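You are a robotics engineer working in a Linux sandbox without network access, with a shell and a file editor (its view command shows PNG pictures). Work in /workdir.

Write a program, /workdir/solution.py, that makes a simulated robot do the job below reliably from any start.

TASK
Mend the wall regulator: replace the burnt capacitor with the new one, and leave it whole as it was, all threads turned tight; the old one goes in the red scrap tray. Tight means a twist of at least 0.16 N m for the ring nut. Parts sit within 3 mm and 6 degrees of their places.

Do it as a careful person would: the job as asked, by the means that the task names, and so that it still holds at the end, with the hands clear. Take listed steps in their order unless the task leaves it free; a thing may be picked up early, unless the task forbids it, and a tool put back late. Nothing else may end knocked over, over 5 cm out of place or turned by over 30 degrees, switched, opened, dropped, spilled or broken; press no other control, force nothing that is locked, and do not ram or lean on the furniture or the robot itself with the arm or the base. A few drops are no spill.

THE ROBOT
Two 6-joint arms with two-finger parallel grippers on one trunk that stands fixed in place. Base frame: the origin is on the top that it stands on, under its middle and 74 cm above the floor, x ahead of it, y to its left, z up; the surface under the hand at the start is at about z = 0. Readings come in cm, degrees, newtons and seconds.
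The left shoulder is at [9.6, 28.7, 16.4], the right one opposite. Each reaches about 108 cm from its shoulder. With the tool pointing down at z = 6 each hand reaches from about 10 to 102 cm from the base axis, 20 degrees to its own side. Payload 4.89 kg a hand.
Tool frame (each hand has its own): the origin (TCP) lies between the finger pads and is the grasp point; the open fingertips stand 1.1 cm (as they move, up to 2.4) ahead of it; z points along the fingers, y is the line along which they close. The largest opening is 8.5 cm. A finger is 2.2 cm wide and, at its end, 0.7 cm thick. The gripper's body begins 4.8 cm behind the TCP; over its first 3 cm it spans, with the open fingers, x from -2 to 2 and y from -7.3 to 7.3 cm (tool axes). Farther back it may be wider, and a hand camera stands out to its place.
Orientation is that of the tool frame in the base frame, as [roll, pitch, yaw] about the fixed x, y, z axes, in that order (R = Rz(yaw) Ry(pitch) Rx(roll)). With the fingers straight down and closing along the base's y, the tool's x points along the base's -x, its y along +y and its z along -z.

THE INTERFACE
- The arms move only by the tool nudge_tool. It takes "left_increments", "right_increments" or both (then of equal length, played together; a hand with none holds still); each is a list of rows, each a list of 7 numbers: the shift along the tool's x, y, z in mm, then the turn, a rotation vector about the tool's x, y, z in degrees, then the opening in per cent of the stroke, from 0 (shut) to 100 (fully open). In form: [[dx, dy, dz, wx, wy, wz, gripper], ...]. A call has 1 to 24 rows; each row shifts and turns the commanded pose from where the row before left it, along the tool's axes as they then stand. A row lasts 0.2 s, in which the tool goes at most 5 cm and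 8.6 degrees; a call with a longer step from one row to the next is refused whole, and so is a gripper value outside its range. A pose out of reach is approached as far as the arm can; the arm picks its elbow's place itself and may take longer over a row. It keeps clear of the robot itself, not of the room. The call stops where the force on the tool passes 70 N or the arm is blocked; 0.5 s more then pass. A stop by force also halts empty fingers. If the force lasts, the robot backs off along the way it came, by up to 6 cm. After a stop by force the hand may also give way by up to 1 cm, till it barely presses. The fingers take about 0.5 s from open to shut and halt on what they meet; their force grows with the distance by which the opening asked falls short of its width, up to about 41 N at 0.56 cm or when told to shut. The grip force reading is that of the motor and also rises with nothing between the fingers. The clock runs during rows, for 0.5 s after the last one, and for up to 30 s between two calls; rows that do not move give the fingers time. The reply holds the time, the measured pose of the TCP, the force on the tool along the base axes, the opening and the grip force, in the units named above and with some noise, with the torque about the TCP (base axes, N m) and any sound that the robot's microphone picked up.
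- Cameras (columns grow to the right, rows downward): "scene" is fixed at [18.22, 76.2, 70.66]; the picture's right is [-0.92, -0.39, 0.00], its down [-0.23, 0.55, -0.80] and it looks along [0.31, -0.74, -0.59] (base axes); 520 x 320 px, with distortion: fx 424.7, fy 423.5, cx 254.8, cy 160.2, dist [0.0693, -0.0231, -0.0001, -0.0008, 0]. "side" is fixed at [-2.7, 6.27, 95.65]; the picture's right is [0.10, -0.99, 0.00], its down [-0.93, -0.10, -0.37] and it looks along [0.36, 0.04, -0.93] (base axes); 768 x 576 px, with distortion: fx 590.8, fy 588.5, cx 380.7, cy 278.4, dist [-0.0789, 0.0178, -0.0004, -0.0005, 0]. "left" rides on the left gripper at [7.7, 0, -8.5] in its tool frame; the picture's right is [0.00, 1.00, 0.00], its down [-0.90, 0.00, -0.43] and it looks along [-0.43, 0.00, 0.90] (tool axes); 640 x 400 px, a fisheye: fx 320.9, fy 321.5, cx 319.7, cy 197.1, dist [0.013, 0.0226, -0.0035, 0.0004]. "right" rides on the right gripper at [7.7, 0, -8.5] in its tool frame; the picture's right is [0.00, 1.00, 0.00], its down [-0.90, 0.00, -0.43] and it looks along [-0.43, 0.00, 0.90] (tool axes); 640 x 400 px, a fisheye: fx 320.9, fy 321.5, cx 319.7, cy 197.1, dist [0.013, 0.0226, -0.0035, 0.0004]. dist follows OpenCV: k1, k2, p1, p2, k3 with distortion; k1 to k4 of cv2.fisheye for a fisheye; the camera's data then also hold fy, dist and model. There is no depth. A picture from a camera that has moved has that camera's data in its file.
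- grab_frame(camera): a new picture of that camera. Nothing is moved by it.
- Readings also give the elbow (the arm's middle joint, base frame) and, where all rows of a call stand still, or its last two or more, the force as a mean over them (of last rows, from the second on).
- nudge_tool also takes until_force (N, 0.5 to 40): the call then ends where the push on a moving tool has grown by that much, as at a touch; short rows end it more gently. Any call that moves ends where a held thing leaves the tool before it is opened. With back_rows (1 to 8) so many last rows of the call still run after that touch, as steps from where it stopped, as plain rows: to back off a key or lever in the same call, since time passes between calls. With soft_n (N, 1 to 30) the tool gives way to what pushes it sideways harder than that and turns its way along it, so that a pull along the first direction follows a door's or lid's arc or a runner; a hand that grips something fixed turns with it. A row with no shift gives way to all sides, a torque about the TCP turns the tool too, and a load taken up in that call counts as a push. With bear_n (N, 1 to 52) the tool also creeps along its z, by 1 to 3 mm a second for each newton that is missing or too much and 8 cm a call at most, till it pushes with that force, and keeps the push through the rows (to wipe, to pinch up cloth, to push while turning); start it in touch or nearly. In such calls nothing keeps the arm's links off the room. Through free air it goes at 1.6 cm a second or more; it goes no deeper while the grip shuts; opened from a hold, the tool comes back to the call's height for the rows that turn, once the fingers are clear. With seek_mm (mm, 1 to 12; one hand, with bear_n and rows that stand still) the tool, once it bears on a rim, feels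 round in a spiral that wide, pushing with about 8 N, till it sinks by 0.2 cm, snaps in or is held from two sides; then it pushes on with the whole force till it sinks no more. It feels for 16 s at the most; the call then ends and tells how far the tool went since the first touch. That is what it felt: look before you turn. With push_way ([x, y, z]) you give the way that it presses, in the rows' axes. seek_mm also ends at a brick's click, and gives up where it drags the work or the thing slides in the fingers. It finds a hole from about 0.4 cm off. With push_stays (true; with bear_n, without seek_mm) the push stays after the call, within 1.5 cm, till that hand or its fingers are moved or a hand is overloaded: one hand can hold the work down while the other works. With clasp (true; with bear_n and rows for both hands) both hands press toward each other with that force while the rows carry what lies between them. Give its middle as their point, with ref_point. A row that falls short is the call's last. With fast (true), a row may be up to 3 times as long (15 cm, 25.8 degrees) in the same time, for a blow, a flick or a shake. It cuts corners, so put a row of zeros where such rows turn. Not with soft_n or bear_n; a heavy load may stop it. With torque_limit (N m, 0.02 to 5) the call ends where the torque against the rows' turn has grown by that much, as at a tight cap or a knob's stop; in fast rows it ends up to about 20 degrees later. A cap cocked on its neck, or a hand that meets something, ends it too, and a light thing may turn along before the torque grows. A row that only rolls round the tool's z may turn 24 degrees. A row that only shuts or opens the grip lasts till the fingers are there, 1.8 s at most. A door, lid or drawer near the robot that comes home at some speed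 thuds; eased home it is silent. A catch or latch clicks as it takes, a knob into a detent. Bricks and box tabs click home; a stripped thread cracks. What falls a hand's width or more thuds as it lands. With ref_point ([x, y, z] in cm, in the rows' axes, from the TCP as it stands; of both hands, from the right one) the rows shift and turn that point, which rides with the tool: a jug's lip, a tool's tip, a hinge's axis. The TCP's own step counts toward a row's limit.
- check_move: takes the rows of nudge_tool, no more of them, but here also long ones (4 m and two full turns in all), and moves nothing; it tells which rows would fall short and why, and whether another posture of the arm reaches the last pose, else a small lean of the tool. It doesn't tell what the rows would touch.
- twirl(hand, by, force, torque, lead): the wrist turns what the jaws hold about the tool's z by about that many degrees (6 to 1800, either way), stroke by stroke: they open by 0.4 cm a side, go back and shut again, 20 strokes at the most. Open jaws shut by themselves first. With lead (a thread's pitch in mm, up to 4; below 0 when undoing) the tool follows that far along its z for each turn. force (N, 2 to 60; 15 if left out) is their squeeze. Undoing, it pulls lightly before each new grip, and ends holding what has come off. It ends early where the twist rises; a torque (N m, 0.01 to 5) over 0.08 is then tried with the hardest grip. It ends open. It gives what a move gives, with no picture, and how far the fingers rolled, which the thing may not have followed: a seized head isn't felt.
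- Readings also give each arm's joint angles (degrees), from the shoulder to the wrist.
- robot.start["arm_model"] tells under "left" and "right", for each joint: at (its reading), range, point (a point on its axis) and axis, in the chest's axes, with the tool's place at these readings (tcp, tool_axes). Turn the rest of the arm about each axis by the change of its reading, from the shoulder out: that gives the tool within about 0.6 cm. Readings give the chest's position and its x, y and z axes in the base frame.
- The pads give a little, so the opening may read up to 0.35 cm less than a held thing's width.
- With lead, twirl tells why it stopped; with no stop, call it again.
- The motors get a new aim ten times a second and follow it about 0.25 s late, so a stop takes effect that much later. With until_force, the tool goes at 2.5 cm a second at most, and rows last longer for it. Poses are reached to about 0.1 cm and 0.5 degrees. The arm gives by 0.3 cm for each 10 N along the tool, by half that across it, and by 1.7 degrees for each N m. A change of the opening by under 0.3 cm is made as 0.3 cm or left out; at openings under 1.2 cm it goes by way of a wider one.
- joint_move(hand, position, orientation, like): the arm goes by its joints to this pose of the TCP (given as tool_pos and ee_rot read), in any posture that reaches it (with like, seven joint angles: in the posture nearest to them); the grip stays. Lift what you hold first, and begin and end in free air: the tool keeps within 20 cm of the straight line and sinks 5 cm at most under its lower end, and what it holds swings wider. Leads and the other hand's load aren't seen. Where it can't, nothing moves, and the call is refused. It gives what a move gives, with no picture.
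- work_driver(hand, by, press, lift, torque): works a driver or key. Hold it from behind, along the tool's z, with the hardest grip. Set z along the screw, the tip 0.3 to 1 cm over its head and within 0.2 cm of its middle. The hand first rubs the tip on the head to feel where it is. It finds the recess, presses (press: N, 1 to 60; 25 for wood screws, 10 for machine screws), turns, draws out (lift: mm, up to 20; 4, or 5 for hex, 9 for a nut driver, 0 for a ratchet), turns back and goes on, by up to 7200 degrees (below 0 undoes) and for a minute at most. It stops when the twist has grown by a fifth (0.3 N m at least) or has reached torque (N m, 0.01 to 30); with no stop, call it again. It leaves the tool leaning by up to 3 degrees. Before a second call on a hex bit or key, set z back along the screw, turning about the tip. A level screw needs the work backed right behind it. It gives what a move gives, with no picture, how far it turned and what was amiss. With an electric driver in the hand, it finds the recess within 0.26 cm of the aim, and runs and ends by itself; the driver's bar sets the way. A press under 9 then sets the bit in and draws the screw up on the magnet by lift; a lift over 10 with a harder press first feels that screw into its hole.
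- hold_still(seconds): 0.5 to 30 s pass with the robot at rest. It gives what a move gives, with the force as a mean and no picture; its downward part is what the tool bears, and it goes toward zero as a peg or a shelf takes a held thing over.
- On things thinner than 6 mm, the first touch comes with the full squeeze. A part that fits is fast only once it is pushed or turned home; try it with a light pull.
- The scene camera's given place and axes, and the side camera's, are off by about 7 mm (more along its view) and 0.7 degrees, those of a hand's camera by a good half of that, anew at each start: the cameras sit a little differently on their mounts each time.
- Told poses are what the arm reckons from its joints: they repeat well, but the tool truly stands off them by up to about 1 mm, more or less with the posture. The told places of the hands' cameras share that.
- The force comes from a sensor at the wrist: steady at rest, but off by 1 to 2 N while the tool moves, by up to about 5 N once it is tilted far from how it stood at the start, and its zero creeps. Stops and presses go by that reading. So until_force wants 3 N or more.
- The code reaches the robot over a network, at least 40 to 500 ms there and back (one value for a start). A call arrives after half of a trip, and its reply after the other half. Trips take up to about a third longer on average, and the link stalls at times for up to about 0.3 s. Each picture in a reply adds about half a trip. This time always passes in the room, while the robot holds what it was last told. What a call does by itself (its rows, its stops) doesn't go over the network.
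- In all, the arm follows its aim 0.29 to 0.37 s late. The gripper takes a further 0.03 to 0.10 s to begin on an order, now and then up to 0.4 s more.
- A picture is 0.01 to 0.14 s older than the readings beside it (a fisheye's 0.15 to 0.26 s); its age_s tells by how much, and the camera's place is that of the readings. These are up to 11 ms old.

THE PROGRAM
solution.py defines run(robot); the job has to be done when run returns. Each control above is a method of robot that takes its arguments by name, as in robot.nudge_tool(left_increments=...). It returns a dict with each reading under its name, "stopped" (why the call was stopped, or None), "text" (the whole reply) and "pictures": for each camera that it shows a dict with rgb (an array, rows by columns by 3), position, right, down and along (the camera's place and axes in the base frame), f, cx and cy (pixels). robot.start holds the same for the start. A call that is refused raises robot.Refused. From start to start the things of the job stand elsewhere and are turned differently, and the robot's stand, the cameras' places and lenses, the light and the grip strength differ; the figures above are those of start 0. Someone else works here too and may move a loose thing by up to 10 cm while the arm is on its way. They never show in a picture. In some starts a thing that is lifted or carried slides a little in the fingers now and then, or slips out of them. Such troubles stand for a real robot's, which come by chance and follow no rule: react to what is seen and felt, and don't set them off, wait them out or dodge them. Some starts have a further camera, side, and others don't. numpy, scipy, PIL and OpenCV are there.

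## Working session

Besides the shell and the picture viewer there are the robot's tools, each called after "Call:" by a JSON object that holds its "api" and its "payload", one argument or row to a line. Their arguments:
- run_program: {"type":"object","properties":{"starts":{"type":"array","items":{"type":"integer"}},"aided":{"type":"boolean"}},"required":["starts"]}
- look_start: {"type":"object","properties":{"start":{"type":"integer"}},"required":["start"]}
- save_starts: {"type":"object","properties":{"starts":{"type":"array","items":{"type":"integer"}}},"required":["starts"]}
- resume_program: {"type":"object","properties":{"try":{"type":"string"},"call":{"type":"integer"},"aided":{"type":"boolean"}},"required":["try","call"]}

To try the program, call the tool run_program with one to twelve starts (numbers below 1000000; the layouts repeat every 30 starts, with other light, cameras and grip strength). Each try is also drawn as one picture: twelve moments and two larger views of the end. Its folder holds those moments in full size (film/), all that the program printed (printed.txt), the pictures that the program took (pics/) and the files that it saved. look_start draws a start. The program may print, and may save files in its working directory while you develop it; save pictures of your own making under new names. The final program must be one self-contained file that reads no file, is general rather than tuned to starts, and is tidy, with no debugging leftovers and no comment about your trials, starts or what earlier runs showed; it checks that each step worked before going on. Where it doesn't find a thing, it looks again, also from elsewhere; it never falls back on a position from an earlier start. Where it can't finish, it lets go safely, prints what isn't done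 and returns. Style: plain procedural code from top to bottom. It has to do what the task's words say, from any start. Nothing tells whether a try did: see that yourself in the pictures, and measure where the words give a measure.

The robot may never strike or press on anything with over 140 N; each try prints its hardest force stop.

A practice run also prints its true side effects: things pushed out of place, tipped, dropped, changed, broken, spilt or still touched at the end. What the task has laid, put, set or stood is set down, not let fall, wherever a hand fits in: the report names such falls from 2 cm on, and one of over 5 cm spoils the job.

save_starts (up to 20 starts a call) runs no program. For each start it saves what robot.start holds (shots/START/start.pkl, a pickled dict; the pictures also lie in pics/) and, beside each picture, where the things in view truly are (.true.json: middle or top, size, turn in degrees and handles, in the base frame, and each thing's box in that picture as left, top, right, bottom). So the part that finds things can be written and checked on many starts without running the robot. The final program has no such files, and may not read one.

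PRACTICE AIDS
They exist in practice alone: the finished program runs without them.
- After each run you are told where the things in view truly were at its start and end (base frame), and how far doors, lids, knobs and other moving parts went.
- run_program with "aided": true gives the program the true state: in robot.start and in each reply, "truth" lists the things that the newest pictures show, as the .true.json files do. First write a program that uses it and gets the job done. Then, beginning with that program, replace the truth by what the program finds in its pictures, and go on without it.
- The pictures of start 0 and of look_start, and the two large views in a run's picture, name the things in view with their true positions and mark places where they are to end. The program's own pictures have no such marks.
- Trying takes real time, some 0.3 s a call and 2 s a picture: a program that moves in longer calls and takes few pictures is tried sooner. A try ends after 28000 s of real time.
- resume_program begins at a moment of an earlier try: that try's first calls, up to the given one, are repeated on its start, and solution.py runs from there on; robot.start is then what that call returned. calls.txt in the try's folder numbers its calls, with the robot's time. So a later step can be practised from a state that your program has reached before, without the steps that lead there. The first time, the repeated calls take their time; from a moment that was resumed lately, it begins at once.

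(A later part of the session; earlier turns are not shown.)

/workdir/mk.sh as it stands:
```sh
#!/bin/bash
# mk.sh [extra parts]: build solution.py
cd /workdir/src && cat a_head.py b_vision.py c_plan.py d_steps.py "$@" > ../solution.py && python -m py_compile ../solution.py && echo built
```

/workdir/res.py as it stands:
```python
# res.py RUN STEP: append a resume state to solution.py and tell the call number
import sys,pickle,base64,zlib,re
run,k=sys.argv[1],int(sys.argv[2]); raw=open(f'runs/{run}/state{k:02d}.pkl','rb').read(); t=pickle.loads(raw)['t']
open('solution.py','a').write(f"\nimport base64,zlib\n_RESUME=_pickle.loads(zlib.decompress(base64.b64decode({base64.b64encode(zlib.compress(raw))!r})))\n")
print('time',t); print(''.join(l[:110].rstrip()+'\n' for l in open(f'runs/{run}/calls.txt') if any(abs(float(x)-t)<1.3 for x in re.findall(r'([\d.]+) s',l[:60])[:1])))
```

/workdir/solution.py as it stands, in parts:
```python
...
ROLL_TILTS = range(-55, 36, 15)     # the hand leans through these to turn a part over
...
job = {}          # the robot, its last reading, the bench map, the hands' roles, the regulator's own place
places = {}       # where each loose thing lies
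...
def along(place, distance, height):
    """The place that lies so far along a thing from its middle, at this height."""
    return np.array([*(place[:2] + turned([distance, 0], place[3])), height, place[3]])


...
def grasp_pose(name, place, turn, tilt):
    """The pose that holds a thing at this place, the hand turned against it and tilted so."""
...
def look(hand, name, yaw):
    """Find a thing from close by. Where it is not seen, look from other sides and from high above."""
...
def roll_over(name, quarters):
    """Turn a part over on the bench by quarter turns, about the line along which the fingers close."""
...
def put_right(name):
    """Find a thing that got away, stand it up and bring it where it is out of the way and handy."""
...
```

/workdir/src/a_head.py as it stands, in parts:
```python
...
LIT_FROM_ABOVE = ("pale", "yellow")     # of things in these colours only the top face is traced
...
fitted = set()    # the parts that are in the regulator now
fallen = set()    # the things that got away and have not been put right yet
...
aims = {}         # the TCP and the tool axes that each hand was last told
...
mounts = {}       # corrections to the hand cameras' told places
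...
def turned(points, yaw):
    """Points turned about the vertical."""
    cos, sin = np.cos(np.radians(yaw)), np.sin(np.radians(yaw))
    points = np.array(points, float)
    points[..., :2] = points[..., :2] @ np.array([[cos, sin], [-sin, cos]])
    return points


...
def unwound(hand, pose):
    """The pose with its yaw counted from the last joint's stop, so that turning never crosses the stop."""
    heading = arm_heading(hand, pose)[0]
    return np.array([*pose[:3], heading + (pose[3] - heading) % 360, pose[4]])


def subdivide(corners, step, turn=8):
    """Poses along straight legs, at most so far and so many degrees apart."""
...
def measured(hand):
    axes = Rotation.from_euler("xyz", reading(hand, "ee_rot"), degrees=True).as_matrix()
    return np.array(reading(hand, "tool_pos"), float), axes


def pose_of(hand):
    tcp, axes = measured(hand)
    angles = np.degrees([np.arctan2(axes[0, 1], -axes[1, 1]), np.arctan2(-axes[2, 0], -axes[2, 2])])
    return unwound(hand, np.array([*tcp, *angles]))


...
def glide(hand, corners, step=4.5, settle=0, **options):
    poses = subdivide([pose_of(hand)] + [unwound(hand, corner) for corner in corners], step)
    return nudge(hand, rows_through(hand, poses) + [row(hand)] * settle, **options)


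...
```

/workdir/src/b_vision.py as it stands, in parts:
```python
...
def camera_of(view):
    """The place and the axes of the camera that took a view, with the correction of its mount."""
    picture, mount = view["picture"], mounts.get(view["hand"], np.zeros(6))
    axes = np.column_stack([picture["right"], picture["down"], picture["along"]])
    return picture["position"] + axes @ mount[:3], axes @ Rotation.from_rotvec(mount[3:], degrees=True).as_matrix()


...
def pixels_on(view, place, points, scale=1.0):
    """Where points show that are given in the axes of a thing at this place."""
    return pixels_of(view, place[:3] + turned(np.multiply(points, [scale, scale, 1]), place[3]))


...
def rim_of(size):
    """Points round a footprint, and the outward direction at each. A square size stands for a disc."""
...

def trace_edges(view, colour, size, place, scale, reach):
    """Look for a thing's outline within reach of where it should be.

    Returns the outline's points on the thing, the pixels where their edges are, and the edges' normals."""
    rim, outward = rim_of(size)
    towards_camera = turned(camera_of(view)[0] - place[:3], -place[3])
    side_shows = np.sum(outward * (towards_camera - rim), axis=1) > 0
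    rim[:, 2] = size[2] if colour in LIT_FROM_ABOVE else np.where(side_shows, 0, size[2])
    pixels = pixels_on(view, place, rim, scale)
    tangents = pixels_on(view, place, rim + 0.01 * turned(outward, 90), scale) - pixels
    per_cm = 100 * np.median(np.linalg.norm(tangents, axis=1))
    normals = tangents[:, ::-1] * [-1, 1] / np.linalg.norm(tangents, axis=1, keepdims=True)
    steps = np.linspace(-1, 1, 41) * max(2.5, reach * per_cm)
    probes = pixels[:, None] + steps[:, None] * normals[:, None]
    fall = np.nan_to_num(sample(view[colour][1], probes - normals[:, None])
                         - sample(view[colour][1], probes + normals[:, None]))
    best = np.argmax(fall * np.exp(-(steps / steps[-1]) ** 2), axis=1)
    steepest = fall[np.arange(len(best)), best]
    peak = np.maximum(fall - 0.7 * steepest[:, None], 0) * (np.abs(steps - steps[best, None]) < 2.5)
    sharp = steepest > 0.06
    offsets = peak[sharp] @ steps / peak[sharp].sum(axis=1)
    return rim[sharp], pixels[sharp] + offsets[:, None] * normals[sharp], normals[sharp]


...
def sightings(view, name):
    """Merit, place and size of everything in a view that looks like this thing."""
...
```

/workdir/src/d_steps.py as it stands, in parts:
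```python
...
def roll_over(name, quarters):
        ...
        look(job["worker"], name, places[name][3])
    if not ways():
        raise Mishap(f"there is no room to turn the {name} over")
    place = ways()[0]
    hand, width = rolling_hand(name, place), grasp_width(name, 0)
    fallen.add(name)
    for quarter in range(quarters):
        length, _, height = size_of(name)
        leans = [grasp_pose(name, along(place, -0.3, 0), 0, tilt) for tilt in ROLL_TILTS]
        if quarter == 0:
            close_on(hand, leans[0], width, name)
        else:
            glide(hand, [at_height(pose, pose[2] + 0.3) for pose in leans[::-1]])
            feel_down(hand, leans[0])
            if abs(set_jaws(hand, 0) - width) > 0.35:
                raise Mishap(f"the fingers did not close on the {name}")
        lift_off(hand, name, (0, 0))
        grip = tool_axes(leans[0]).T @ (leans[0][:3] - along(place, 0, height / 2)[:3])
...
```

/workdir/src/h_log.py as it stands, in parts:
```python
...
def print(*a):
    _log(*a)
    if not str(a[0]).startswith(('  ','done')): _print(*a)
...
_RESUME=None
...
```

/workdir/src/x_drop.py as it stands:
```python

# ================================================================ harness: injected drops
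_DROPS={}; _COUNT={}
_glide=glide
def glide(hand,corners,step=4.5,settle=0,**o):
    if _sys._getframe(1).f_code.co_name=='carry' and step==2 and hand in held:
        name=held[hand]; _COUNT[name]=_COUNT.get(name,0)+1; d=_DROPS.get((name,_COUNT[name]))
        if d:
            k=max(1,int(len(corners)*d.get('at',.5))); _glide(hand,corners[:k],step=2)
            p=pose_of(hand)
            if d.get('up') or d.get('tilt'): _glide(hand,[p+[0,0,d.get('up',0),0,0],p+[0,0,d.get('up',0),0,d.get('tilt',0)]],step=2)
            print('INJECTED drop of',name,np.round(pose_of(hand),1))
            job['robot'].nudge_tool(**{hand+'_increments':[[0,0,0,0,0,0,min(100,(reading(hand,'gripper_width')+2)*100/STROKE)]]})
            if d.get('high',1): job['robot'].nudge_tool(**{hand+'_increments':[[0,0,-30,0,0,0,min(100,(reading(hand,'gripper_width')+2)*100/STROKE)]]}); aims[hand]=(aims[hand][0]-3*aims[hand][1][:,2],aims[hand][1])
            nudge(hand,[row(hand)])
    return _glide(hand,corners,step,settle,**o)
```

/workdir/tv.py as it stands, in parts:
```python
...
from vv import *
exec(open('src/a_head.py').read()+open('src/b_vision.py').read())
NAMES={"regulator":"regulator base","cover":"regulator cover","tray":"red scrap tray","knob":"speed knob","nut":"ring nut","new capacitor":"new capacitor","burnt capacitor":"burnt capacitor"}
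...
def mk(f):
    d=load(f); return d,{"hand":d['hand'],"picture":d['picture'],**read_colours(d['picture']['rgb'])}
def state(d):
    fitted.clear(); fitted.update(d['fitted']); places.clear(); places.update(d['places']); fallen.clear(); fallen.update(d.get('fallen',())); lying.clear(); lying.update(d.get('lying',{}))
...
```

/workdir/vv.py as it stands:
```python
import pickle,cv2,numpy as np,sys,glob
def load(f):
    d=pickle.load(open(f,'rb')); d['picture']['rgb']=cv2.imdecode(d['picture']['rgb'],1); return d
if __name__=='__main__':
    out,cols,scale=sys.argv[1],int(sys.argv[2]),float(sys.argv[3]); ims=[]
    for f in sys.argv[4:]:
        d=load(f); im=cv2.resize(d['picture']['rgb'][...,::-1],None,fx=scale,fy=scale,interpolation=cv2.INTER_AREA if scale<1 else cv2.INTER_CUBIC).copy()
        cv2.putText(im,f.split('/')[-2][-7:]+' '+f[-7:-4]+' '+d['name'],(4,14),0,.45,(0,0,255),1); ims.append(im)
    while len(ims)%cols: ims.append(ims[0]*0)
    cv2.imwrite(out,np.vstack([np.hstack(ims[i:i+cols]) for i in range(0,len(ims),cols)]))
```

Call:
{"api": "resume_program", "payload": {
  "try": "032_start60",
  "call": 333,
  "aided": true
}}

```text
start 60: the program ran to its end; ended at 1217 s after 310 calls; force stops 0; side effects: none; picture: runs/033_start60/film.png
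truly, at the start (base frame, cm): regulator base middle [27.1, 13.0, 2.8], turned -134.0 degrees; new capacitor middle [30.3, -0.6, 1.1], turned -117.0 degrees; regulator cover middle [27.1, 13.0, 1.9], turned -134.0 degrees; ring nut middle [25.5, 11.4, 3.9], turned -134.0 degrees; speed knob middle [25.5, 11.4, 5.4], turned -134.0 degrees; red scrap tray top [26.0, -12.0, 0.4], turned -90.0 degrees; regulator leaflet middle [53.6, 6.0, 13.3], turned -98.0 degrees; scrap tray middle [26.0, -12.0, 1.3], turned -90.0 degrees
truly, at the end (base frame, cm): regulator base middle [27.3, 13.0, 2.8], turned -134.0 degrees; new capacitor middle [28.9, 14.6, 1.9], turned -134.0 degrees; regulator cover middle [12.6, -11.1, 1.6], turned 0.0 degrees; ring nut middle [15.6, 13.0, 0.5], turned -103.0 degrees; speed knob middle [18.4, 2.1, 1.5], turned 61.0 degrees; burnt capacitor middle [26.0, -12.1, 1.2], turned -52.0 degrees; red scrap tray top [26.0, -12.0, 0.4], turned -90.0 degrees; regulator leaflet middle [53.6, 6.0, 13.3], turned -98.0 degrees
ROLL knob
put the cover on: the knob is not to be seen
put the cover on: the knob is not to be seen
put the cover on: the knob is not to be seen
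put the cover on: the knob is not to be seen
put the cover on: the knob is not to be seen
put the cover on: the knob is not to be seen
put the cover on: the knob is not to be seen
not done: put the cover on; tighten the ring nut; push the knob on; put the regulator back; make sure of the scrap
real seconds 1381 cpu 101
```

```bash
cd /workdir && grep -e ' view [0-9]' -e '^[a-zA-Z]' -e 'roll_over' runs/033_start60/log.txt | cut -c1-150 | head -48; python vv.py v/t.png 3 0.66 runs/033_start60/view0{01,05,08,09,10,13}.pkl
```

```text
   view 1 cover [15.2, -5.39, 0.0, -133.26] (11.1, 5.9, 3.1) ('truth', [15.2, -5.3, 1.6], -133.0, 180)
   view 2 cover [15.22, -5.38, 0.0, -133.26] (11.1, 5.9, 3.1) ('truth', [15.2, -5.3, 1.6], -133.0, 180)
   view 3 cover [12.59, -11.09, 0.0, 180.05] (11.1, 5.9, 3.1) ('truth', [12.6, -11.0, 1.6], 180.0, 180)
      t696 r feel_down<close_on<roll_over n9 [13.94, -11.14, 2.2, 180.14, -54.9] F [-0.8, -1.6, -1.4] Tz -0.17 w 7.51 0.0  
      t698 r set_jaws<close_on<roll_over n1 [14.06, -11.08, 2.49, 179.94, -53.8] F [0.2, -2.3, 10.8] Tz -0.19 w 5.88 48.8  
      t702 r glide<glide<roll_over n14 [11.91, -11.17, 7.76, 180.31, 33.8] F [-1.2, 2.8, 0.9] Tz -0.26 w 5.88 47.5  
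      t704 r feel_down<roll_over<put_right n6 [11.93, -11.17, 7.17, 180.26, 34.1] F [-1.5, 2.1, 1.2] Tz -0.17 w 5.88 47.8 STOP stopped in row 5 (right
      t705 r set_jaws<roll_over<put_right n1 [11.93, -11.18, 7.16, 180.26, 34.1] F [-1.5, 1.7, 0.7] Tz -0.16 w 7.15 0.0  
      t708 r glide<glide<roll_over n13 [13.96, -11.1, 8.01, 180.15, -55.0] F [-0.1, -1.6, -1.6] Tz -0.17 w 7.15 0.0  
      t710 r feel_down<roll_over<put_right n1 [13.95, -11.1, 7.68, 180.14, -55.0] F [-0.8, -1.2, -1.3] Tz -0.12 w 7.15 0.0  
      t712 r set_jaws<roll_over<put_right n1 [13.97, -11.09, 7.7, 180.14, -55.0] F [-0.8, -0.9, -1.1] Tz -0.1 w 5.88 50.5  
      t715 r glide<glide<roll_over n13 [10.41, -11.1, 8.06, 179.84, 34.9] F [-0.6, 1.9, 0.6] Tz -0.19 w 5.88 50.2  
      t719 r feel_down<roll_over<put_right n10 [10.43, -11.08, 2.96, 179.83, 35.1] F [-1.3, 1.5, 1.8] Tz -0.17 w 5.88 50.9 STOP stopped in row 10 (rig
      t720 r set_jaws<roll_over<put_right n1 [10.43, -11.08, 2.96, 179.83, 35.1] F [-1.3, 1.8, 1.3] Tz -0.19 w 7.05 0.0  
   view 4 cover [12.61, -11.16, 0.0, -0.02]  ('truth', [12.6, -11.1, 1.6], 0.0, 0)
   view 5 knob [18.46, 5.44, 0.0, -134.7]  ('truth', [18.5, 5.5, 0.8], -134.0, 0)
ROLL knob
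   view 6 knob [18.48, 5.47, 0.0, -134.26]  ('truth', [18.5, 5.5, 0.8], -134.0, 0)
   view 7 knob [18.49, 2.34, 0.0, 150.96]  ('truth', [18.6, 2.4, 0.8], 150.0, 0)
      t778 l feel_down<close_on<roll_over n9 [19.95, 1.47, 2.53, 150.98, -55.4] F [-1.2, 2.3, 0.2] Tz 0.11 w 4.63 0.0  
      t780 l set_jaws<close_on<roll_over n1 [19.96, 1.47, 2.56, 151.06, -55.3] F [-1.3, 2.7, 0.2] Tz 0.15 w 2.99 50.2  
      t784 l glide<glide<roll_over n13 [17.02, 3.22, 4.29, 150.94, 34.8] F [-0.7, -1.4, 1.9] Tz 0.15 w 2.99 50.8  
      t786 l feel_down<roll_over<put_cover_on n6 [17.0, 3.17, 3.22, 150.94, 34.7] F [-0.7, -1.6, 3.1] Tz 0.18 w 2.99 50.7 STOP stopped in row 6 (left 
      t787 l set_jaws<roll_over<put_cover_on n1 [17.0, 3.17, 3.22, 150.94, 34.7] F [-1.0, -1.2, 2.6] Tz 0.18 w 4.16 0.0  
   view 8 knob NOT SEEN (1.6, 3.0, 3.0) ('truth', [18.4, 2.1, 1.5], 61.0, 90)
   view 9 knob [29.92, 12.58, 0.8, 135.64] (1.6, 3.0, 3.0) ('truth', [18.4, 2.1, 1.5], 61.0, 90)
   view 10 knob [17.9, 1.79, 0.0, 342.28] (3.0, 3.0, 1.6) ('truth', [18.4, 2.1, 1.5], 61.0, 90)
   view 11 knob [25.76, 8.39, 0.8, 135.3] (1.6, 3.0, 3.0) ('truth', [18.4, 2.1, 1.5], 61.0, 90)
   view 12 knob NOT SEEN (1.6, 3.0, 3.0) ('truth', [18.4, 2.1, 1.5], 61.0, 90)
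   view 13 knob [17.95, 1.16, 0.0, -20.36]  ('truth', [18.4, 2.1, 1.5], 61.0, 90)
   view 15 knob NOT SEEN  ('truth', [18.4, 2.1, 1.5], 61.0, 90)
   view 16 knob NOT SEEN  ('truth', [18.4, 2.1, 1.5], 61.0, 90)
   view 17 knob [29.84, 12.47, 0.8, 135.37] (1.6, 3.0, 3.0) ('truth', [18.4, 2.1, 1.5], 61.0, 90)
put the cover on: the knob is not to be seen
   view 18 knob [17.97, 1.78, 0.0, -18.54] (3.0, 3.0, 1.6) ('truth', [18.4, 2.1, 1.5], 61.0, 90)
   view 19 knob [25.75, 8.35, 0.8, 135.44] (1.6, 3.0, 3.0) ('truth', [18.4, 2.1, 1.5], 61.0, 90)
   view 20 knob [18.17, 1.92, 0.0, -34.69] (3.0, 3.0, 1.6) ('truth', [18.4, 2.1, 1.5], 61.0, 90)
   view 21 knob [25.76, 8.37, 0.8, 136.13] (1.6, 3.0, 3.0) ('truth', [18.4, 2.1, 1.5], 61.0, 90)
   view 22 knob NOT SEEN (1.6, 3.0, 3.0) ('truth', [18.4, 2.1, 1.5], 61.0, 90)
   view 23 knob [17.99, 1.76, 0.0, -21.93] (3.0, 3.0, 1.6) ('truth', [18.4, 2.1, 1.5], 61.0, 90)
   view 24 knob NOT SEEN (3.0, 3.0, 1.6) ('truth', [18.4, 2.1, 1.5], 61.0, 90)
   view 25 knob [17.87, 1.25, 0.0, -14.9]  ('truth', [18.4, 2.1, 1.5], 61.0, 90)
   view 27 knob NOT SEEN  ('truth', [18.4, 2.1, 1.5], 61.0, 90)
put the cover on: the knob is not to be seen
   view 28 knob NOT SEEN  ('truth', [18.4, 2.1, 1.5], 61.0, 90)
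   view 29 knob NOT SEEN  ('truth', [18.4, 2.1, 1.5], 61.0, 90)
   view 30 knob [18.5, 1.88, 0.0, 152.61] (1.6, 3.0, 3.0) ('truth', [18.4, 2.1, 1.5], 61.0, 90)
   view 32 knob NOT SEEN (1.6, 3.0, 3.0) ('truth', [18.4, 2.1, 1.5], 61.0, 90)
```

View /workdir/v/t.png

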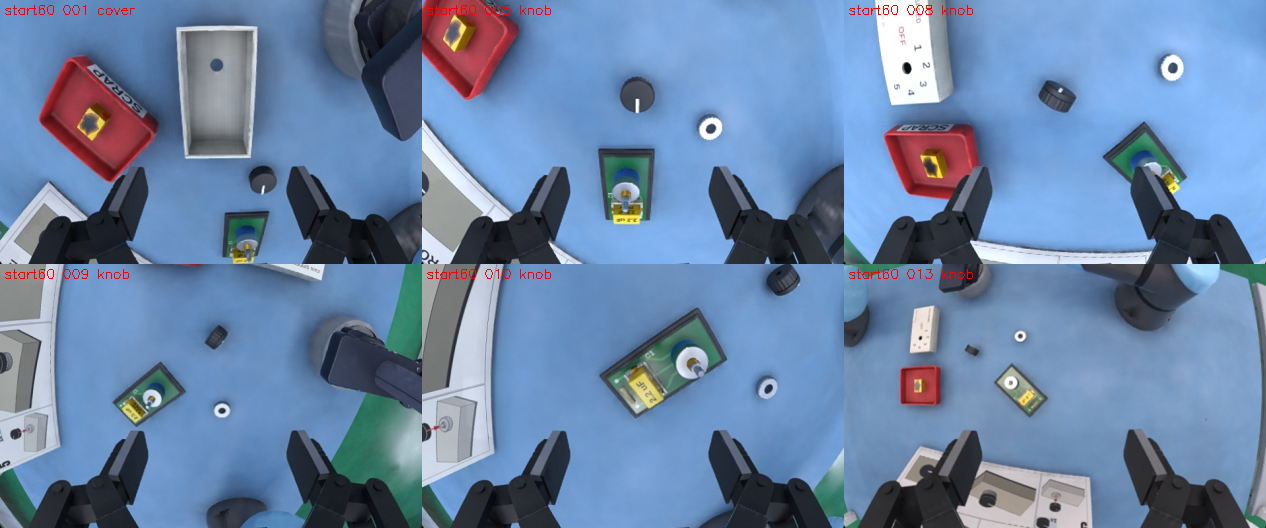

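```bash
cd /workdir && python - <<'E'
p='src/b_vision.py'; s=open(p).read()
old=s[s.index('    rim, outward = rim_of(size)\n    towards_camera'):s.index('    per_cm = 100')]
s=s.replace(old,'''    rim, further = outline_of(view, colour, size, place)
    pixels = pixels_on(view, place, rim, scale)
    tangents = pixels_on(view, place, further, scale) - pixels
''')
s=s.replace('''def trace_edges(view''','''def outline_of(view, colour, size, place):
    """Points of a thing's outline as the camera sees it, in the thing's axes, and points 0.01 cm further along it."""
    rim, outward = rim_of(size)
    eye = turned(camera_of(view)[0] - place[:3], -place[3])
    foot_shows = (np.sum(outward * (eye - rim), axis=1) > 0) & (colour not in LIT_FROM_ABOVE)
    points = np.array([rim, rim + 0.01 * turned(outward, 90)])
    points[..., 2] = np.where(foot_shows, 0, size[2])
    if size[1] == size[2]:      # a disc that stands on its edge
        radius, lean = size[2] / 2, np.arctan2(eye[1], eye[2] - size[2] / 2)
        points[..., 2] = np.where(foot_shows, -1, 1) * np.sqrt(np.maximum(radius ** 2 - points[..., 1] ** 2, 0))
        points[..., 1:] = turned(points[..., 1:], -np.degrees(lean)) + [0, radius]
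    return points


def trace_edges(view''')
open(p,'w').write(s)
E
cat > tw.py <<'E'
from tv import *
name=sys.argv[1]
for f in sorted(glob.glob(sys.argv[2]+'/view*.pkl'))[int(sys.argv[3]):int(sys.argv[4])]:
    d,v=mk(f)
    if d['name']!=name or NAMES[name] not in d['truth']: continue
    state(d); mounts.clear(); mounts.update(d.get('mounts',{})); t=d['truth'][NAMES[name]]; fallen.add(name)
    if name=='knob': fitted.add('cover')
    S=sorted(sightings(v,name),key=lambda s:-s[0]); pos,ax=camera_of(v)
    print(f[-7:-4],'cam',np.round(pos-t['centre']).astype(int),t['yaw'],t['tilt'],[(round(float(m),2),np.round(p[:2]-t['centre'][:2],1).tolist(),round(p[3]),s) for m,p,s in S[:3]])
E
python tw.py knob runs/033_start60 4 34
```

```text
005 cam [-4 -4 18] -134.0 0 [(0.93, [-0.0, -0.1], 13, (3.0, 3.0, 1.6)), (0.93, [-0.0, -0.1], -148, (3.0, 3.0, 1.6))]
006 cam [-4 -4 18] -134.0 0 [(0.96, [-0.0, -0.0], -14, (3.0, 3.0, 1.6)), (0.93, [-0.0, -0.0], -148, (3.0, 3.0, 1.6))]
007 cam [-5  2 18] 150.0 0 [(0.96, [-0.1, -0.1], -13, (3.0, 3.0, 1.6)), (0.93, [-0.1, -0.1], 162, (3.0, 3.0, 1.6))]
008 cam [-5  0 18] 61.0 90 [(0.86, [-0.0, -0.0], 150, (1.6, 3.0, 3.0)), (0.86, [-0.0, -0.0], 150, (1.6, 3.0, 3.0))]
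009 cam [ 1 -5 27] 61.0 90 [(0.92, [-0.0, 0.0], 152, (1.6, 3.0, 3.0)), (0.92, [-0.0, 0.0], 152, (1.6, 3.0, 3.0))]
010 cam [13  5 17] 61.0 90 [(0.69, [-0.0, -0.1], 148, (1.6, 3.0, 3.0)), (0.42, [-0.5, -0.3], 342, (3.0, 3.0, 1.6))]
011 cam [ 1 -6 18] 61.0 90 [(0.91, [-0.0, 0.0], 333, (1.6, 3.0, 3.0)), (0.91, [-0.0, 0.0], 153, (1.6, 3.0, 3.0))]
012 cam [ 9  1 18] 61.0 90 [(0.8, [-0.0, -0.1], 149, (1.6, 3.0, 3.0))]
013 cam [ 9 18 45] 61.0 90 [(0.85, [-0.1, -0.7], 152, (1.6, 3.0, 3.0)), (0.65, [-0.4, -0.9], 27, (3.0, 3.0, 1.6)), (0.41, [10.9, 14.8], 47, (1.6, 3.0, 3.0))]
015 cam [ 0  4 18] 61.0 90 [(0.79, [-0.1, -0.1], 152, (1.6, 3.0, 3.0))]
016 cam [-6 -1 27] 61.0 90 [(0.92, [0.0, -0.1], 151, (1.6, 3.0, 3.0)), (0.91, [0.0, -0.1], -29, (1.6, 3.0, 3.0))]
017 cam [ 1 -6 27] 61.0 90 [(0.92, [-0.0, 0.0], 152, (1.6, 3.0, 3.0)), (0.85, [-0.1, -0.0], -28, (1.6, 3.0, 3.0))]
018 cam [13  5 18] 61.0 90 [(0.72, [-0.0, -0.1], 148, (1.6, 3.0, 3.0)), (0.51, [-0.4, -0.3], -19, (3.0, 3.0, 1.6))]
019 cam [ 1 -6 18] 61.0 90 [(0.91, [-0.0, -0.0], -27, (1.6, 3.0, 3.0)), (0.88, [-0.0, -0.0], 153, (1.6, 3.0, 3.0))]
020 cam [ 9  1 18] 61.0 90 [(0.76, [-0.0, -0.1], 149, (1.6, 3.0, 3.0)), (0.48, [-0.2, -0.2], -35, (3.0, 3.0, 1.6))]
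021 cam [ 1 -6 18] 61.0 90 [(0.93, [-0.0, -0.0], -27, (1.6, 3.0, 3.0)), (0.93, [-0.0, -0.0], 153, (1.6, 3.0, 3.0))]
022 cam [ 9  1 18] 61.0 90 [(0.73, [-0.1, -0.1], 149, (1.6, 3.0, 3.0))]
023 cam [12  8 27] 61.0 90 [(0.83, [-0.2, -0.1], 149, (1.6, 3.0, 3.0)), (0.66, [-0.4, -0.3], -22, (3.0, 3.0, 1.6)), (0.49, [8.3, 7.0], 135, (1.6, 3.0, 3.0))]
024 cam [ 5  2 18] 61.0 90 [(0.93, [-0.1, -0.0], 150, (1.6, 3.0, 3.0)), (0.93, [-0.1, -0.0], -30, (1.6, 3.0, 3.0))]
025 cam [ 9 18 45] 61.0 90 [(0.94, [-0.1, -0.7], 152, (1.6, 3.0, 3.0)), (0.94, [-0.1, -0.7], -28, (1.6, 3.0, 3.0)), (0.73, [-0.5, -0.8], -23, (3.0, 3.0, 1.6))]
027 cam [-6 -1 18] 61.0 90 [(0.92, [-0.0, -0.0], 150, (1.6, 3.0, 3.0)), (0.9, [-0.0, -0.1], -31, (1.6, 3.0, 3.0))]
028 cam [-6 -1 18] 61.0 90 [(0.92, [-0.0, -0.1], 150, (1.6, 3.0, 3.0))]
029 cam [ 1 -6 27] 61.0 90 [(0.91, [-0.0, 0.1], 152, (1.6, 3.0, 3.0)), (0.91, [-0.1, 0.0], -29, (1.6, 3.0, 3.0))]
030 cam [ 9 18 44] 61.0 90 [(0.93, [-0.2, -0.7], 152, (1.6, 3.0, 3.0)), (0.93, [-0.2, -0.7], -28, (1.6, 3.0, 3.0)), (0.76, [-0.5, -0.9], 27, (3.0, 3.0, 1.6))]
032 cam [ 1  5 17] 61.0 90 [(0.72, [-0.0, -0.1], 153, (1.6, 3.0, 3.0)), (0.72, [-0.0, -0.1], 153, (1.6, 3.0, 3.0))]
033 cam [-5 -1 27] 61.0 90 [(0.93, [0.0, -0.1], 151, (1.6, 3.0, 3.0)), (0.93, [0.0, -0.1], 151, (1.6, 3.0, 3.0)), (0.52, [9.5, 10.0], 142, (1.6, 3.0, 3.0))]
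034 cam [ 5 10 17] 61.0 90 []
035 cam [12  5 27] 61.0 90 [(0.77, [-0.0, 0.0], 150, (1.6, 3.0, 3.0)), (0.54, [12.8, 11.1], 138, (1.6, 3.0, 3.0)), (0.51, [-0.2, -0.2], -22, (3.0, 3.0, 1.6))]
036 cam [ 1 -6 17] 61.0 90 [(0.93, [-0.0, -0.0], 153, (1.6, 3.0, 3.0)), (0.93, [-0.0, -0.0], -27, (1.6, 3.0, 3.0))]
037 cam [ 9  1 17] 61.0 90 [(0.78, [-0.0, -0.0], 149, (1.6, 3.0, 3.0))]
```

```bash
cd /workdir && cat > src/x_t1.py <<'E'
_RESUME['fallen'].add('cover')
_pc=put_cover_on; _once=[]
def put_cover_on():
    for n in ('knob','nut'):
        if n not in _once:
            _once.append(n); look(job['worker'],n,places[n][3]); print('ROLL',n); roll_over(n,1); put_right(n)
    _pc()
E
./mk.sh h_log.py x_drop.py && python res.py 032_start60 6 && cat src/x_t1.py >> solution.py
```

```text
built
time 651.8
333 651.8 s nudge_tool
```

Call:
{"api": "resume_program", "payload": {
  "try": "032_start60",
  "call": 333,
  "aided": true
}}

```text
start 60: the program ran to its end; ended at 1310 s after 270 calls; force stops 0; side effects: none; picture: runs/034_start60/film.png
truly, at the start (base frame, cm): regulator base middle [27.1, 13.0, 2.8], turned -134.0 degrees; new capacitor middle [30.3, -0.6, 1.1], turned -117.0 degrees; regulator cover middle [27.1, 13.0, 1.9], turned -134.0 degrees; ring nut middle [25.5, 11.4, 3.9], turned -134.0 degrees; speed knob middle [25.5, 11.4, 5.4], turned -134.0 degrees; red scrap tray top [26.0, -12.0, 0.4], turned -90.0 degrees; regulator leaflet middle [53.6, 6.0, 13.3], turned -98.0 degrees; scrap tray middle [26.0, -12.0, 1.3], turned -90.0 degrees
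truly, at the end (base frame, cm): regulator base middle [27.4, 13.1, 2.8], turned -133.0 degrees; new capacitor middle [28.9, 14.7, 1.9], turned -133.0 degrees; regulator cover middle [27.4, 13.1, 1.9], turned -133.0 degrees; ring nut middle [25.9, 11.5, 3.9], turned -70.0 degrees; speed knob middle [25.9, 11.5, 5.4], turned -133.0 degrees; burnt capacitor middle [26.0, -12.1, 1.2], turned -52.0 degrees; red scrap tray top [26.0, -12.0, 0.4], turned -90.0 degrees; regulator leaflet middle [53.6, 6.0, 13.3], turned -98.0 degrees
ROLL knob
ROLL nut
put the cover on: the fingers did not close on the nut
real seconds 1080 cpu 52
```

```bash
cd /workdir && grep -e ' view [0-9]' -e '^[a-zA-Z]' -e twirl runs/034_start60/log.txt | cut -c1-130 | tail -n +8; grep -B7 'did not close' runs/034_start60/log.txt | cut -c1-170
```

```text
   view 7 knob [18.58, 2.34, 0.0, 141.38]  ('truth', [18.6, 2.4, 0.8], 141.0, 0)
   view 8 knob [18.39, 2.12, 0.0, 140.19] (1.6, 3.0, 3.0) ('truth', [18.4, 2.2, 1.5], 51.0, 90)
   view 9 knob [18.34, 2.06, 0.0, -12.71] (3.0, 3.0, 1.6) ('truth', [18.4, 2.1, 0.8], -31.0, 180)
   view 10 knob [18.32, 1.96, 0.0, 139.42]  ('truth', [18.4, 2.0, 0.8], 139.0, 0)
   view 11 nut [15.51, 12.9, 0.0, -133.79]  ('truth', [15.6, 13.0, 0.5], -103.0, 0)
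ROLL nut
   view 12 nut [15.48, 12.89, 0.0, -133.79]  ('truth', [15.6, 13.0, 0.5], -103.0, 0)
   view 13 nut [27.56, 27.92, 0.0, -120.0]  ('truth', [27.7, 28.0, 0.5], -89.0, 0)
put the cover on: the fingers did not close on the nut
   view 14 nut [26.41, 25.76, 0.0, -120.0]  ('truth', [26.5, 25.8, 0.5], -77.0, 0)
   view 15 nut [26.36, 25.76, 0.0, -120.0]  ('truth', [26.5, 25.8, 0.5], -77.0, 0)
   view 16 nut [15.39, 10.03, 0.0, -134.16]  ('truth', [15.5, 10.1, 0.5], -90.0, 0)
   view 17 regulator [27.26, 12.98, 0.0, -134.02]  ('truth', [27.3, 13.0, 2.8], -134.0, 0)
   view 18 cover [12.44, -11.13, 0.0, 0.53]  ('truth', [12.5, -11.1, 1.6], 0.0, 0)
done: put the cover on
   view 19 regulator [27.24, 12.93, 0.0, -133.8]  ('truth', [27.3, 13.0, 2.8], -134.0, 0)
   view 20 regulator [27.18, 12.93, 0.0, -133.33]  ('truth', [27.2, 13.0, 2.8], -133.0, 0)
   view 21 nut [15.43, 10.04, 0.0, -134.16]  ('truth', [15.5, 10.1, 0.5], -90.0, 0)
      t1150 r twirl rolled 168.0 raised 0.06 [25.68, 11.37, 6.22, 142.4, 0.1] F [-0.4, 0.3, -0.2] Tz 0.0 w 3.85 0.0  ['fingers rol
      t1176 r twirl rolled 120.0 raised 0.01 [25.63, 11.44, 6.15, 212.8, 0.2] F [0.2, 0.0, -0.3] Tz -0.02 w 3.8 0.1 STOP the twist
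      t1202 r twirl rolled 50.0 raised -0.01 [25.68, 11.52, 6.27, 283.2, -0.2] F [0.8, 0.1, 0.0] Tz -0.01 w 3.8 0.1 STOP the twist
      t1223 r twirl rolled 0.0 raised -0.01 [25.67, 11.54, 6.25, 310.9, -0.2] F [0.2, 0.3, -0.2] Tz -0.01 w 3.8 0.1 STOP the twist
      t1244 r twirl rolled 0.0 raised -0.01 [25.73, 11.57, 6.23, 305.2, -0.3] F [0.6, 0.9, -0.1] Tz -0.01 w 3.8 0.1 STOP the twist
done: tighten the ring nut
   view 22 regulator [27.32, 13.03, 0.0, -132.87]  ('truth', [27.4, 13.1, 2.8], -133.0, 0)
   view 23 knob [18.29, 1.97, 0.0, 139.51]  ('truth', [18.4, 2.0, 0.8], 139.0, 0)
   view 24 regulator [27.31, 13.03, 0.0, -133.06]  ('truth', [27.4, 13.1, 2.8], -133.0, 0)
   view 25 regulator [27.34, 13.12, 0.0, -133.01]  ('truth', [27.4, 13.1, 2.8], -133.0, 0)
done: push the knob on
done: put the regulator back
   view 26 tray [25.95, -12.03, 0.0, 90.21]  ('truth', [26.0, -12.0, 0.4], -90.0, None)
   view 26 burnt capacitor [25.98, -12.12, 0.4, 90.24] (2.2, 3.0, 1.6) ('truth', [26.0, -12.1, 1.2], -52.0, 90)
done: make sure of the scrap
done: draw the hands clear
real seconds 1080 cpu 52
      t916 r glide<glide<let_go n4 [27.54, 27.97, 10.53, 209.7, -0.0] F [0.2, 0.5, -0.4] Tz -0.02 w 4.16 0.0  
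      t918 r glide<glide<view_from n6 [28.74, 30.15, 10.5, 240.2, -0.1] F [-0.1, -0.2, 0.1] Tz -0.01 w 8.53 0.1  
   view 13 nut [27.56, 27.92, 0.0, -120.0]  ('truth', [27.7, 28.0, 0.5], -89.0, 0)
      t923 r glide<glide<rest n16 [46.2, -28.51, 45.99, 180.4, -0.0] F [-0.2, 0.5, -0.3] Tz -0.01 w 8.53 0.0  
      t927 l glide<glide<travel n11 [28.45, 29.52, 10.38, 240.05, -55.2] F [-1.4, 0.3, -1.4] Tz 0.15 w 4.16 0.1  
      t931 l feel_down<close_on<roll_over n8 [28.46, 29.51, 2.39, 240.07, -55.0] F [-0.7, 0.5, -1.0] Tz 0.1 w 4.16 0.1  
      t932 l set_jaws<close_on<roll_over n1 [28.45, 29.51, 2.4, 240.07, -55.0] F [-0.7, 0.1, -1.0] Tz 0.06 w 0.0 30.8  
put the cover on: the fingers did not close on the nut
```

```bash
cd /workdir && python - <<'E'
p='src/d_steps.py'; s=open(p).read()
s=s.replace('''        leans = [grasp_pose(name, along(place, -0.3, 0), 0, tilt) for tilt in ROLL_TILTS]
''','''        spot = along(place, np.clip(length / 2 - 1.1, -0.3, 0.2), 0)
        leans = [grasp_pose(name, spot, 0, tilt) for tilt in ROLL_TILTS]
''')
open(p,'w').write(s)
E
./mk.sh h_log.py x_drop.py && python res.py 034_start60 7 && cat >> solution.py <<'E'
_tn=tighten_nut; _once=[]
def tighten_nut():
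    if not _once:
        _once.append(1); look(job['worker'],'nut',places['nut'][3]); print('ROLL nut'); roll_over('nut',2); put_right('nut')
    _tn()
_DROPS.update({('knob',1):dict(at=.9)})
E
```

```text
built
time 1024.0
497 1024.0 s nudge_tool
498 1024.3 s check_move
```

Call:
{"api": "resume_program", "payload": {
  "try": "034_start60",
  "call": 497,
  "aided": true
}}

```text
start 60: the program ran to its end; ended at 1018 s after 16 calls; force stops 4, the hardest at 128 N; side effects: none; picture: runs/035_start60/film.png
truly, at the start (base frame, cm): regulator base middle [27.1, 13.0, 2.8], turned -134.0 degrees; new capacitor middle [30.3, -0.6, 1.1], turned -117.0 degrees; regulator cover middle [27.1, 13.0, 1.9], turned -134.0 degrees; ring nut middle [25.5, 11.4, 3.9], turned -134.0 degrees; speed knob middle [25.5, 11.4, 5.4], turned -134.0 degrees; red scrap tray top [26.0, -12.0, 0.4], turned -90.0 degrees; regulator leaflet middle [53.6, 6.0, 13.3], turned -98.0 degrees; scrap tray middle [26.0, -12.0, 1.3], turned -90.0 degrees
truly, at the end (base frame, cm): regulator base middle [17.9, 31.3, 2.8], turned 156.0 degrees; new capacitor middle [19.9, 30.4, 1.9], turned 156.0 degrees; regulator cover middle [12.4, -10.6, 1.6], turned 179.0 degrees; ring nut middle [15.9, 13.3, 0.5], turned -107.0 degrees; speed knob middle [18.9, 6.9, 0.8], turned -162.0 degrees; burnt capacitor middle [26.5, -12.3, 1.2], turned -21.0 degrees; red scrap tray top [26.0, -12.0, 0.4], turned -90.0 degrees; scrap tray middle [26.0, -12.0, 1.3], turned -90.0 degrees; regulator leaflet middle [56.4, 5.6, 13.3], turned -90.0 degrees
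tighten the ring nut: row 1 steps farther than a row can; nothing moved
tighten the ring nut: row 1 steps farther than a row can; nothing moved
tighten the ring nut: row 1 steps farther than a row can; nothing moved
tighten the ring nut: row 1 steps farther than a row can; nothing moved
tighten the ring nut: row 1 steps farther than a row can; nothing moved
tighten the ring nut: row 1 steps farther than a row can; nothing moved
tighten the ring nut: row 1 steps farther than a row can; nothing moved
not done: tighten the ring nut; push the knob on; put the regulator back; make sure of the scrap
draw the hands clear: row 1 steps farther than a row can; nothing moved
draw the hands clear: row 1 steps farther than a row can; nothing moved
draw the hands clear: row 1 steps farther than a row can; nothing moved
draw the hands clear: row 1 steps farther than a row can; nothing moved
draw the hands clear: row 1 steps farther than a row can; nothing moved
draw the hands clear: row 1 steps farther than a row can; nothing moved
draw the hands clear: row 1 steps farther than a row can; nothing moved
not done: draw the hands clear
real seconds 256 cpu 1
```

```bash
cd /workdir && wc -l runs/03[2-5]_start60/calls.txt && tail -n 18 runs/035_start60/calls.txt | cut -c1-120 | head -8; grep -n -i stop runs/035_start60/calls.txt | head; sed -n '330,338p' runs/034_start60/calls.txt; echo; sed -n '330,338p' runs/035_start60/calls.txt; head -3 runs/035_start60/log.txt | cut -c1-200
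```

```text
  333 runs/032_start60/calls.txt
  643 runs/033_start60/calls.txt
  603 runs/034_start60/calls.txt
  499 runs/035_start60/calls.txt
 2078 total
482 976.8 s nudge_tool
483 977.1 s grab_frame
484 977.9 s check_move
485 979.8 s nudge_tool
486 983.6 s nudge_tool
487 985.4 s nudge_tool
488 986.8 s nudge_tool
489 992.0 s nudge_tool
330 643.5 s nudge_tool
331 647.6 s nudge_tool
332 650.2 s nudge_tool
333 651.8 s nudge_tool
334 653.2 s hold_still
335 653.5 s check_move
336 656.1 s nudge_tool
337 656.5 s grab_frame
338 660.7 s check_move

330 643.5 s nudge_tool
331 647.6 s nudge_tool
332 650.2 s nudge_tool
333 651.8 s nudge_tool
334 653.2 s hold_still
335 653.5 s check_move
336 656.1 s nudge_tool
337 656.5 s grab_frame
338 660.7 s check_move
      t1013 r glide<glide<view_from n8 [16.55, 12.46, 7.2, 212.11, -32.44] F [-0.3, -1.6, -1.8] Tz -0.13 w 0.0 39.7  ['hardest press of base, trunk or arm so far: 60 N']
tighten the ring nut: row 1 steps farther than a row can; nothing moved
      t1013 r glide<glide<let_go n2 [16.55, 12.46, 7.2, 212.11, -32.44] F [-0.3, -1.6, -1.8] Tz -0.13 w 0.0 39.7  ['hardest press of base, trunk or arm so far: 60 N']
```

View /workdir/runs/035_start60/film.png

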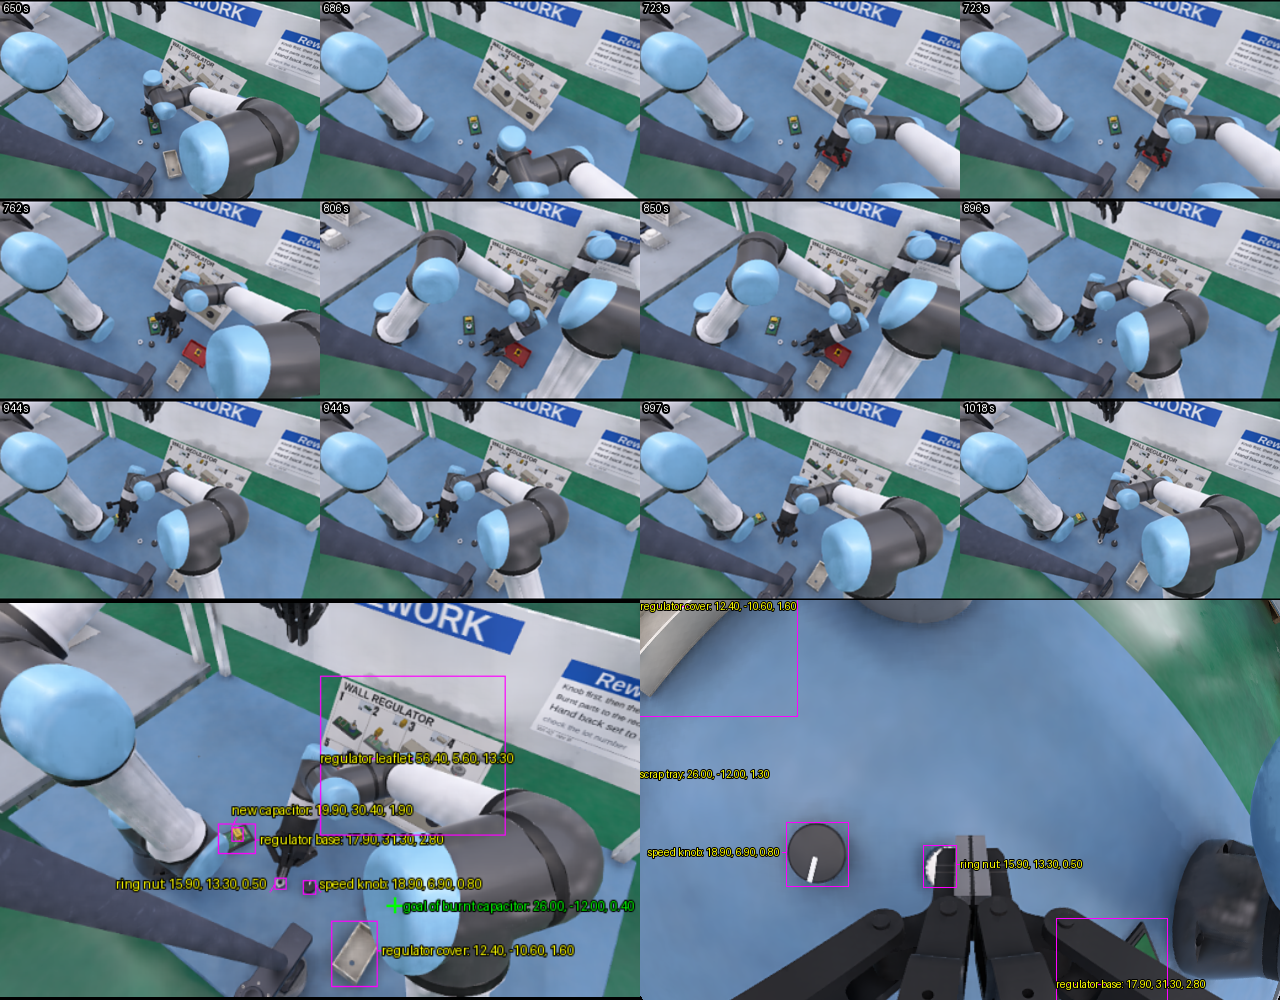

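```bash
cd /workdir && python - <<'E'
p='src/a_head.py'; s=open(p).read()
s=s.replace('''def pose_of(hand):
    tcp, axes = measured(hand)
''','''def pose_of(hand, aimed=False):
    tcp, axes = aims[hand] if aimed else measured(hand)
''')
s=s.replace('''    poses = subdivide([pose_of(hand)] + [unwound(hand, corner) for corner in corners], step)''','''    poses = subdivide([pose_of(hand, aimed=True)] + [unwound(hand, corner) for corner in corners], step)''')
open(p,'w').write(s)
E
./mk.sh h_log.py x_drop.py && python res.py 032_start60 6 && cat >> solution.py <<'E'
_RESUME['fallen'].add('cover')
_tn=tighten_nut; _once=[]
def tighten_nut():
    if not _once:
        _once.append(1); look(job['worker'],'nut',places['nut'][3]); print('ROLL nut'); roll_over('nut',2); put_right('nut')
    _tn()
_DROPS.update({('knob',1):dict(at=.9)})
E
```

```text
built
time 651.8
333 651.8 s nudge_tool
```

Call:
{"api": "resume_program", "payload": {
  "try": "032_start60",
  "call": 333,
  "aided": true
}}

```text
start 60: the program ran to its end; ended at 1467 s after 358 calls; force stops 0; side effects: none; picture: runs/036_start60/film.png
truly, at the start (base frame, cm): regulator base middle [27.1, 13.0, 2.8], turned -134.0 degrees; new capacitor middle [30.3, -0.6, 1.1], turned -117.0 degrees; regulator cover middle [27.1, 13.0, 1.9], turned -134.0 degrees; ring nut middle [25.5, 11.4, 3.9], turned -134.0 degrees; speed knob middle [25.5, 11.4, 5.4], turned -134.0 degrees; red scrap tray top [26.0, -12.0, 0.4], turned -90.0 degrees; regulator leaflet middle [53.6, 6.0, 13.3], turned -98.0 degrees; scrap tray middle [26.0, -12.0, 1.3], turned -90.0 degrees
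truly, at the end (base frame, cm): regulator base middle [27.3, 12.8, 2.8], turned -133.0 degrees; new capacitor middle [28.8, 14.5, 1.9], turned -133.0 degrees; regulator cover middle [27.4, 12.9, 1.9], turned -133.0 degrees; ring nut middle [25.8, 11.2, 3.9], turned -101.0 degrees; speed knob middle [25.8, 11.2, 5.4], turned -133.0 degrees; burnt capacitor middle [26.0, -12.1, 1.2], turned -52.0 degrees; red scrap tray top [26.0, -12.0, 0.4], turned -90.0 degrees; regulator leaflet middle [53.6, 6.0, 13.3], turned -98.0 degrees
ROLL nut
tighten the ring nut: the thread does not take the nut
tighten the ring nut: the nut slipped out of the right hand
INJECTED drop of knob [2.460e+01 1.040e+01 9.100e+00 2.271e+02 2.000e-01]
push the knob on: the knob slipped out of the right hand
real seconds 1212 cpu 65
```

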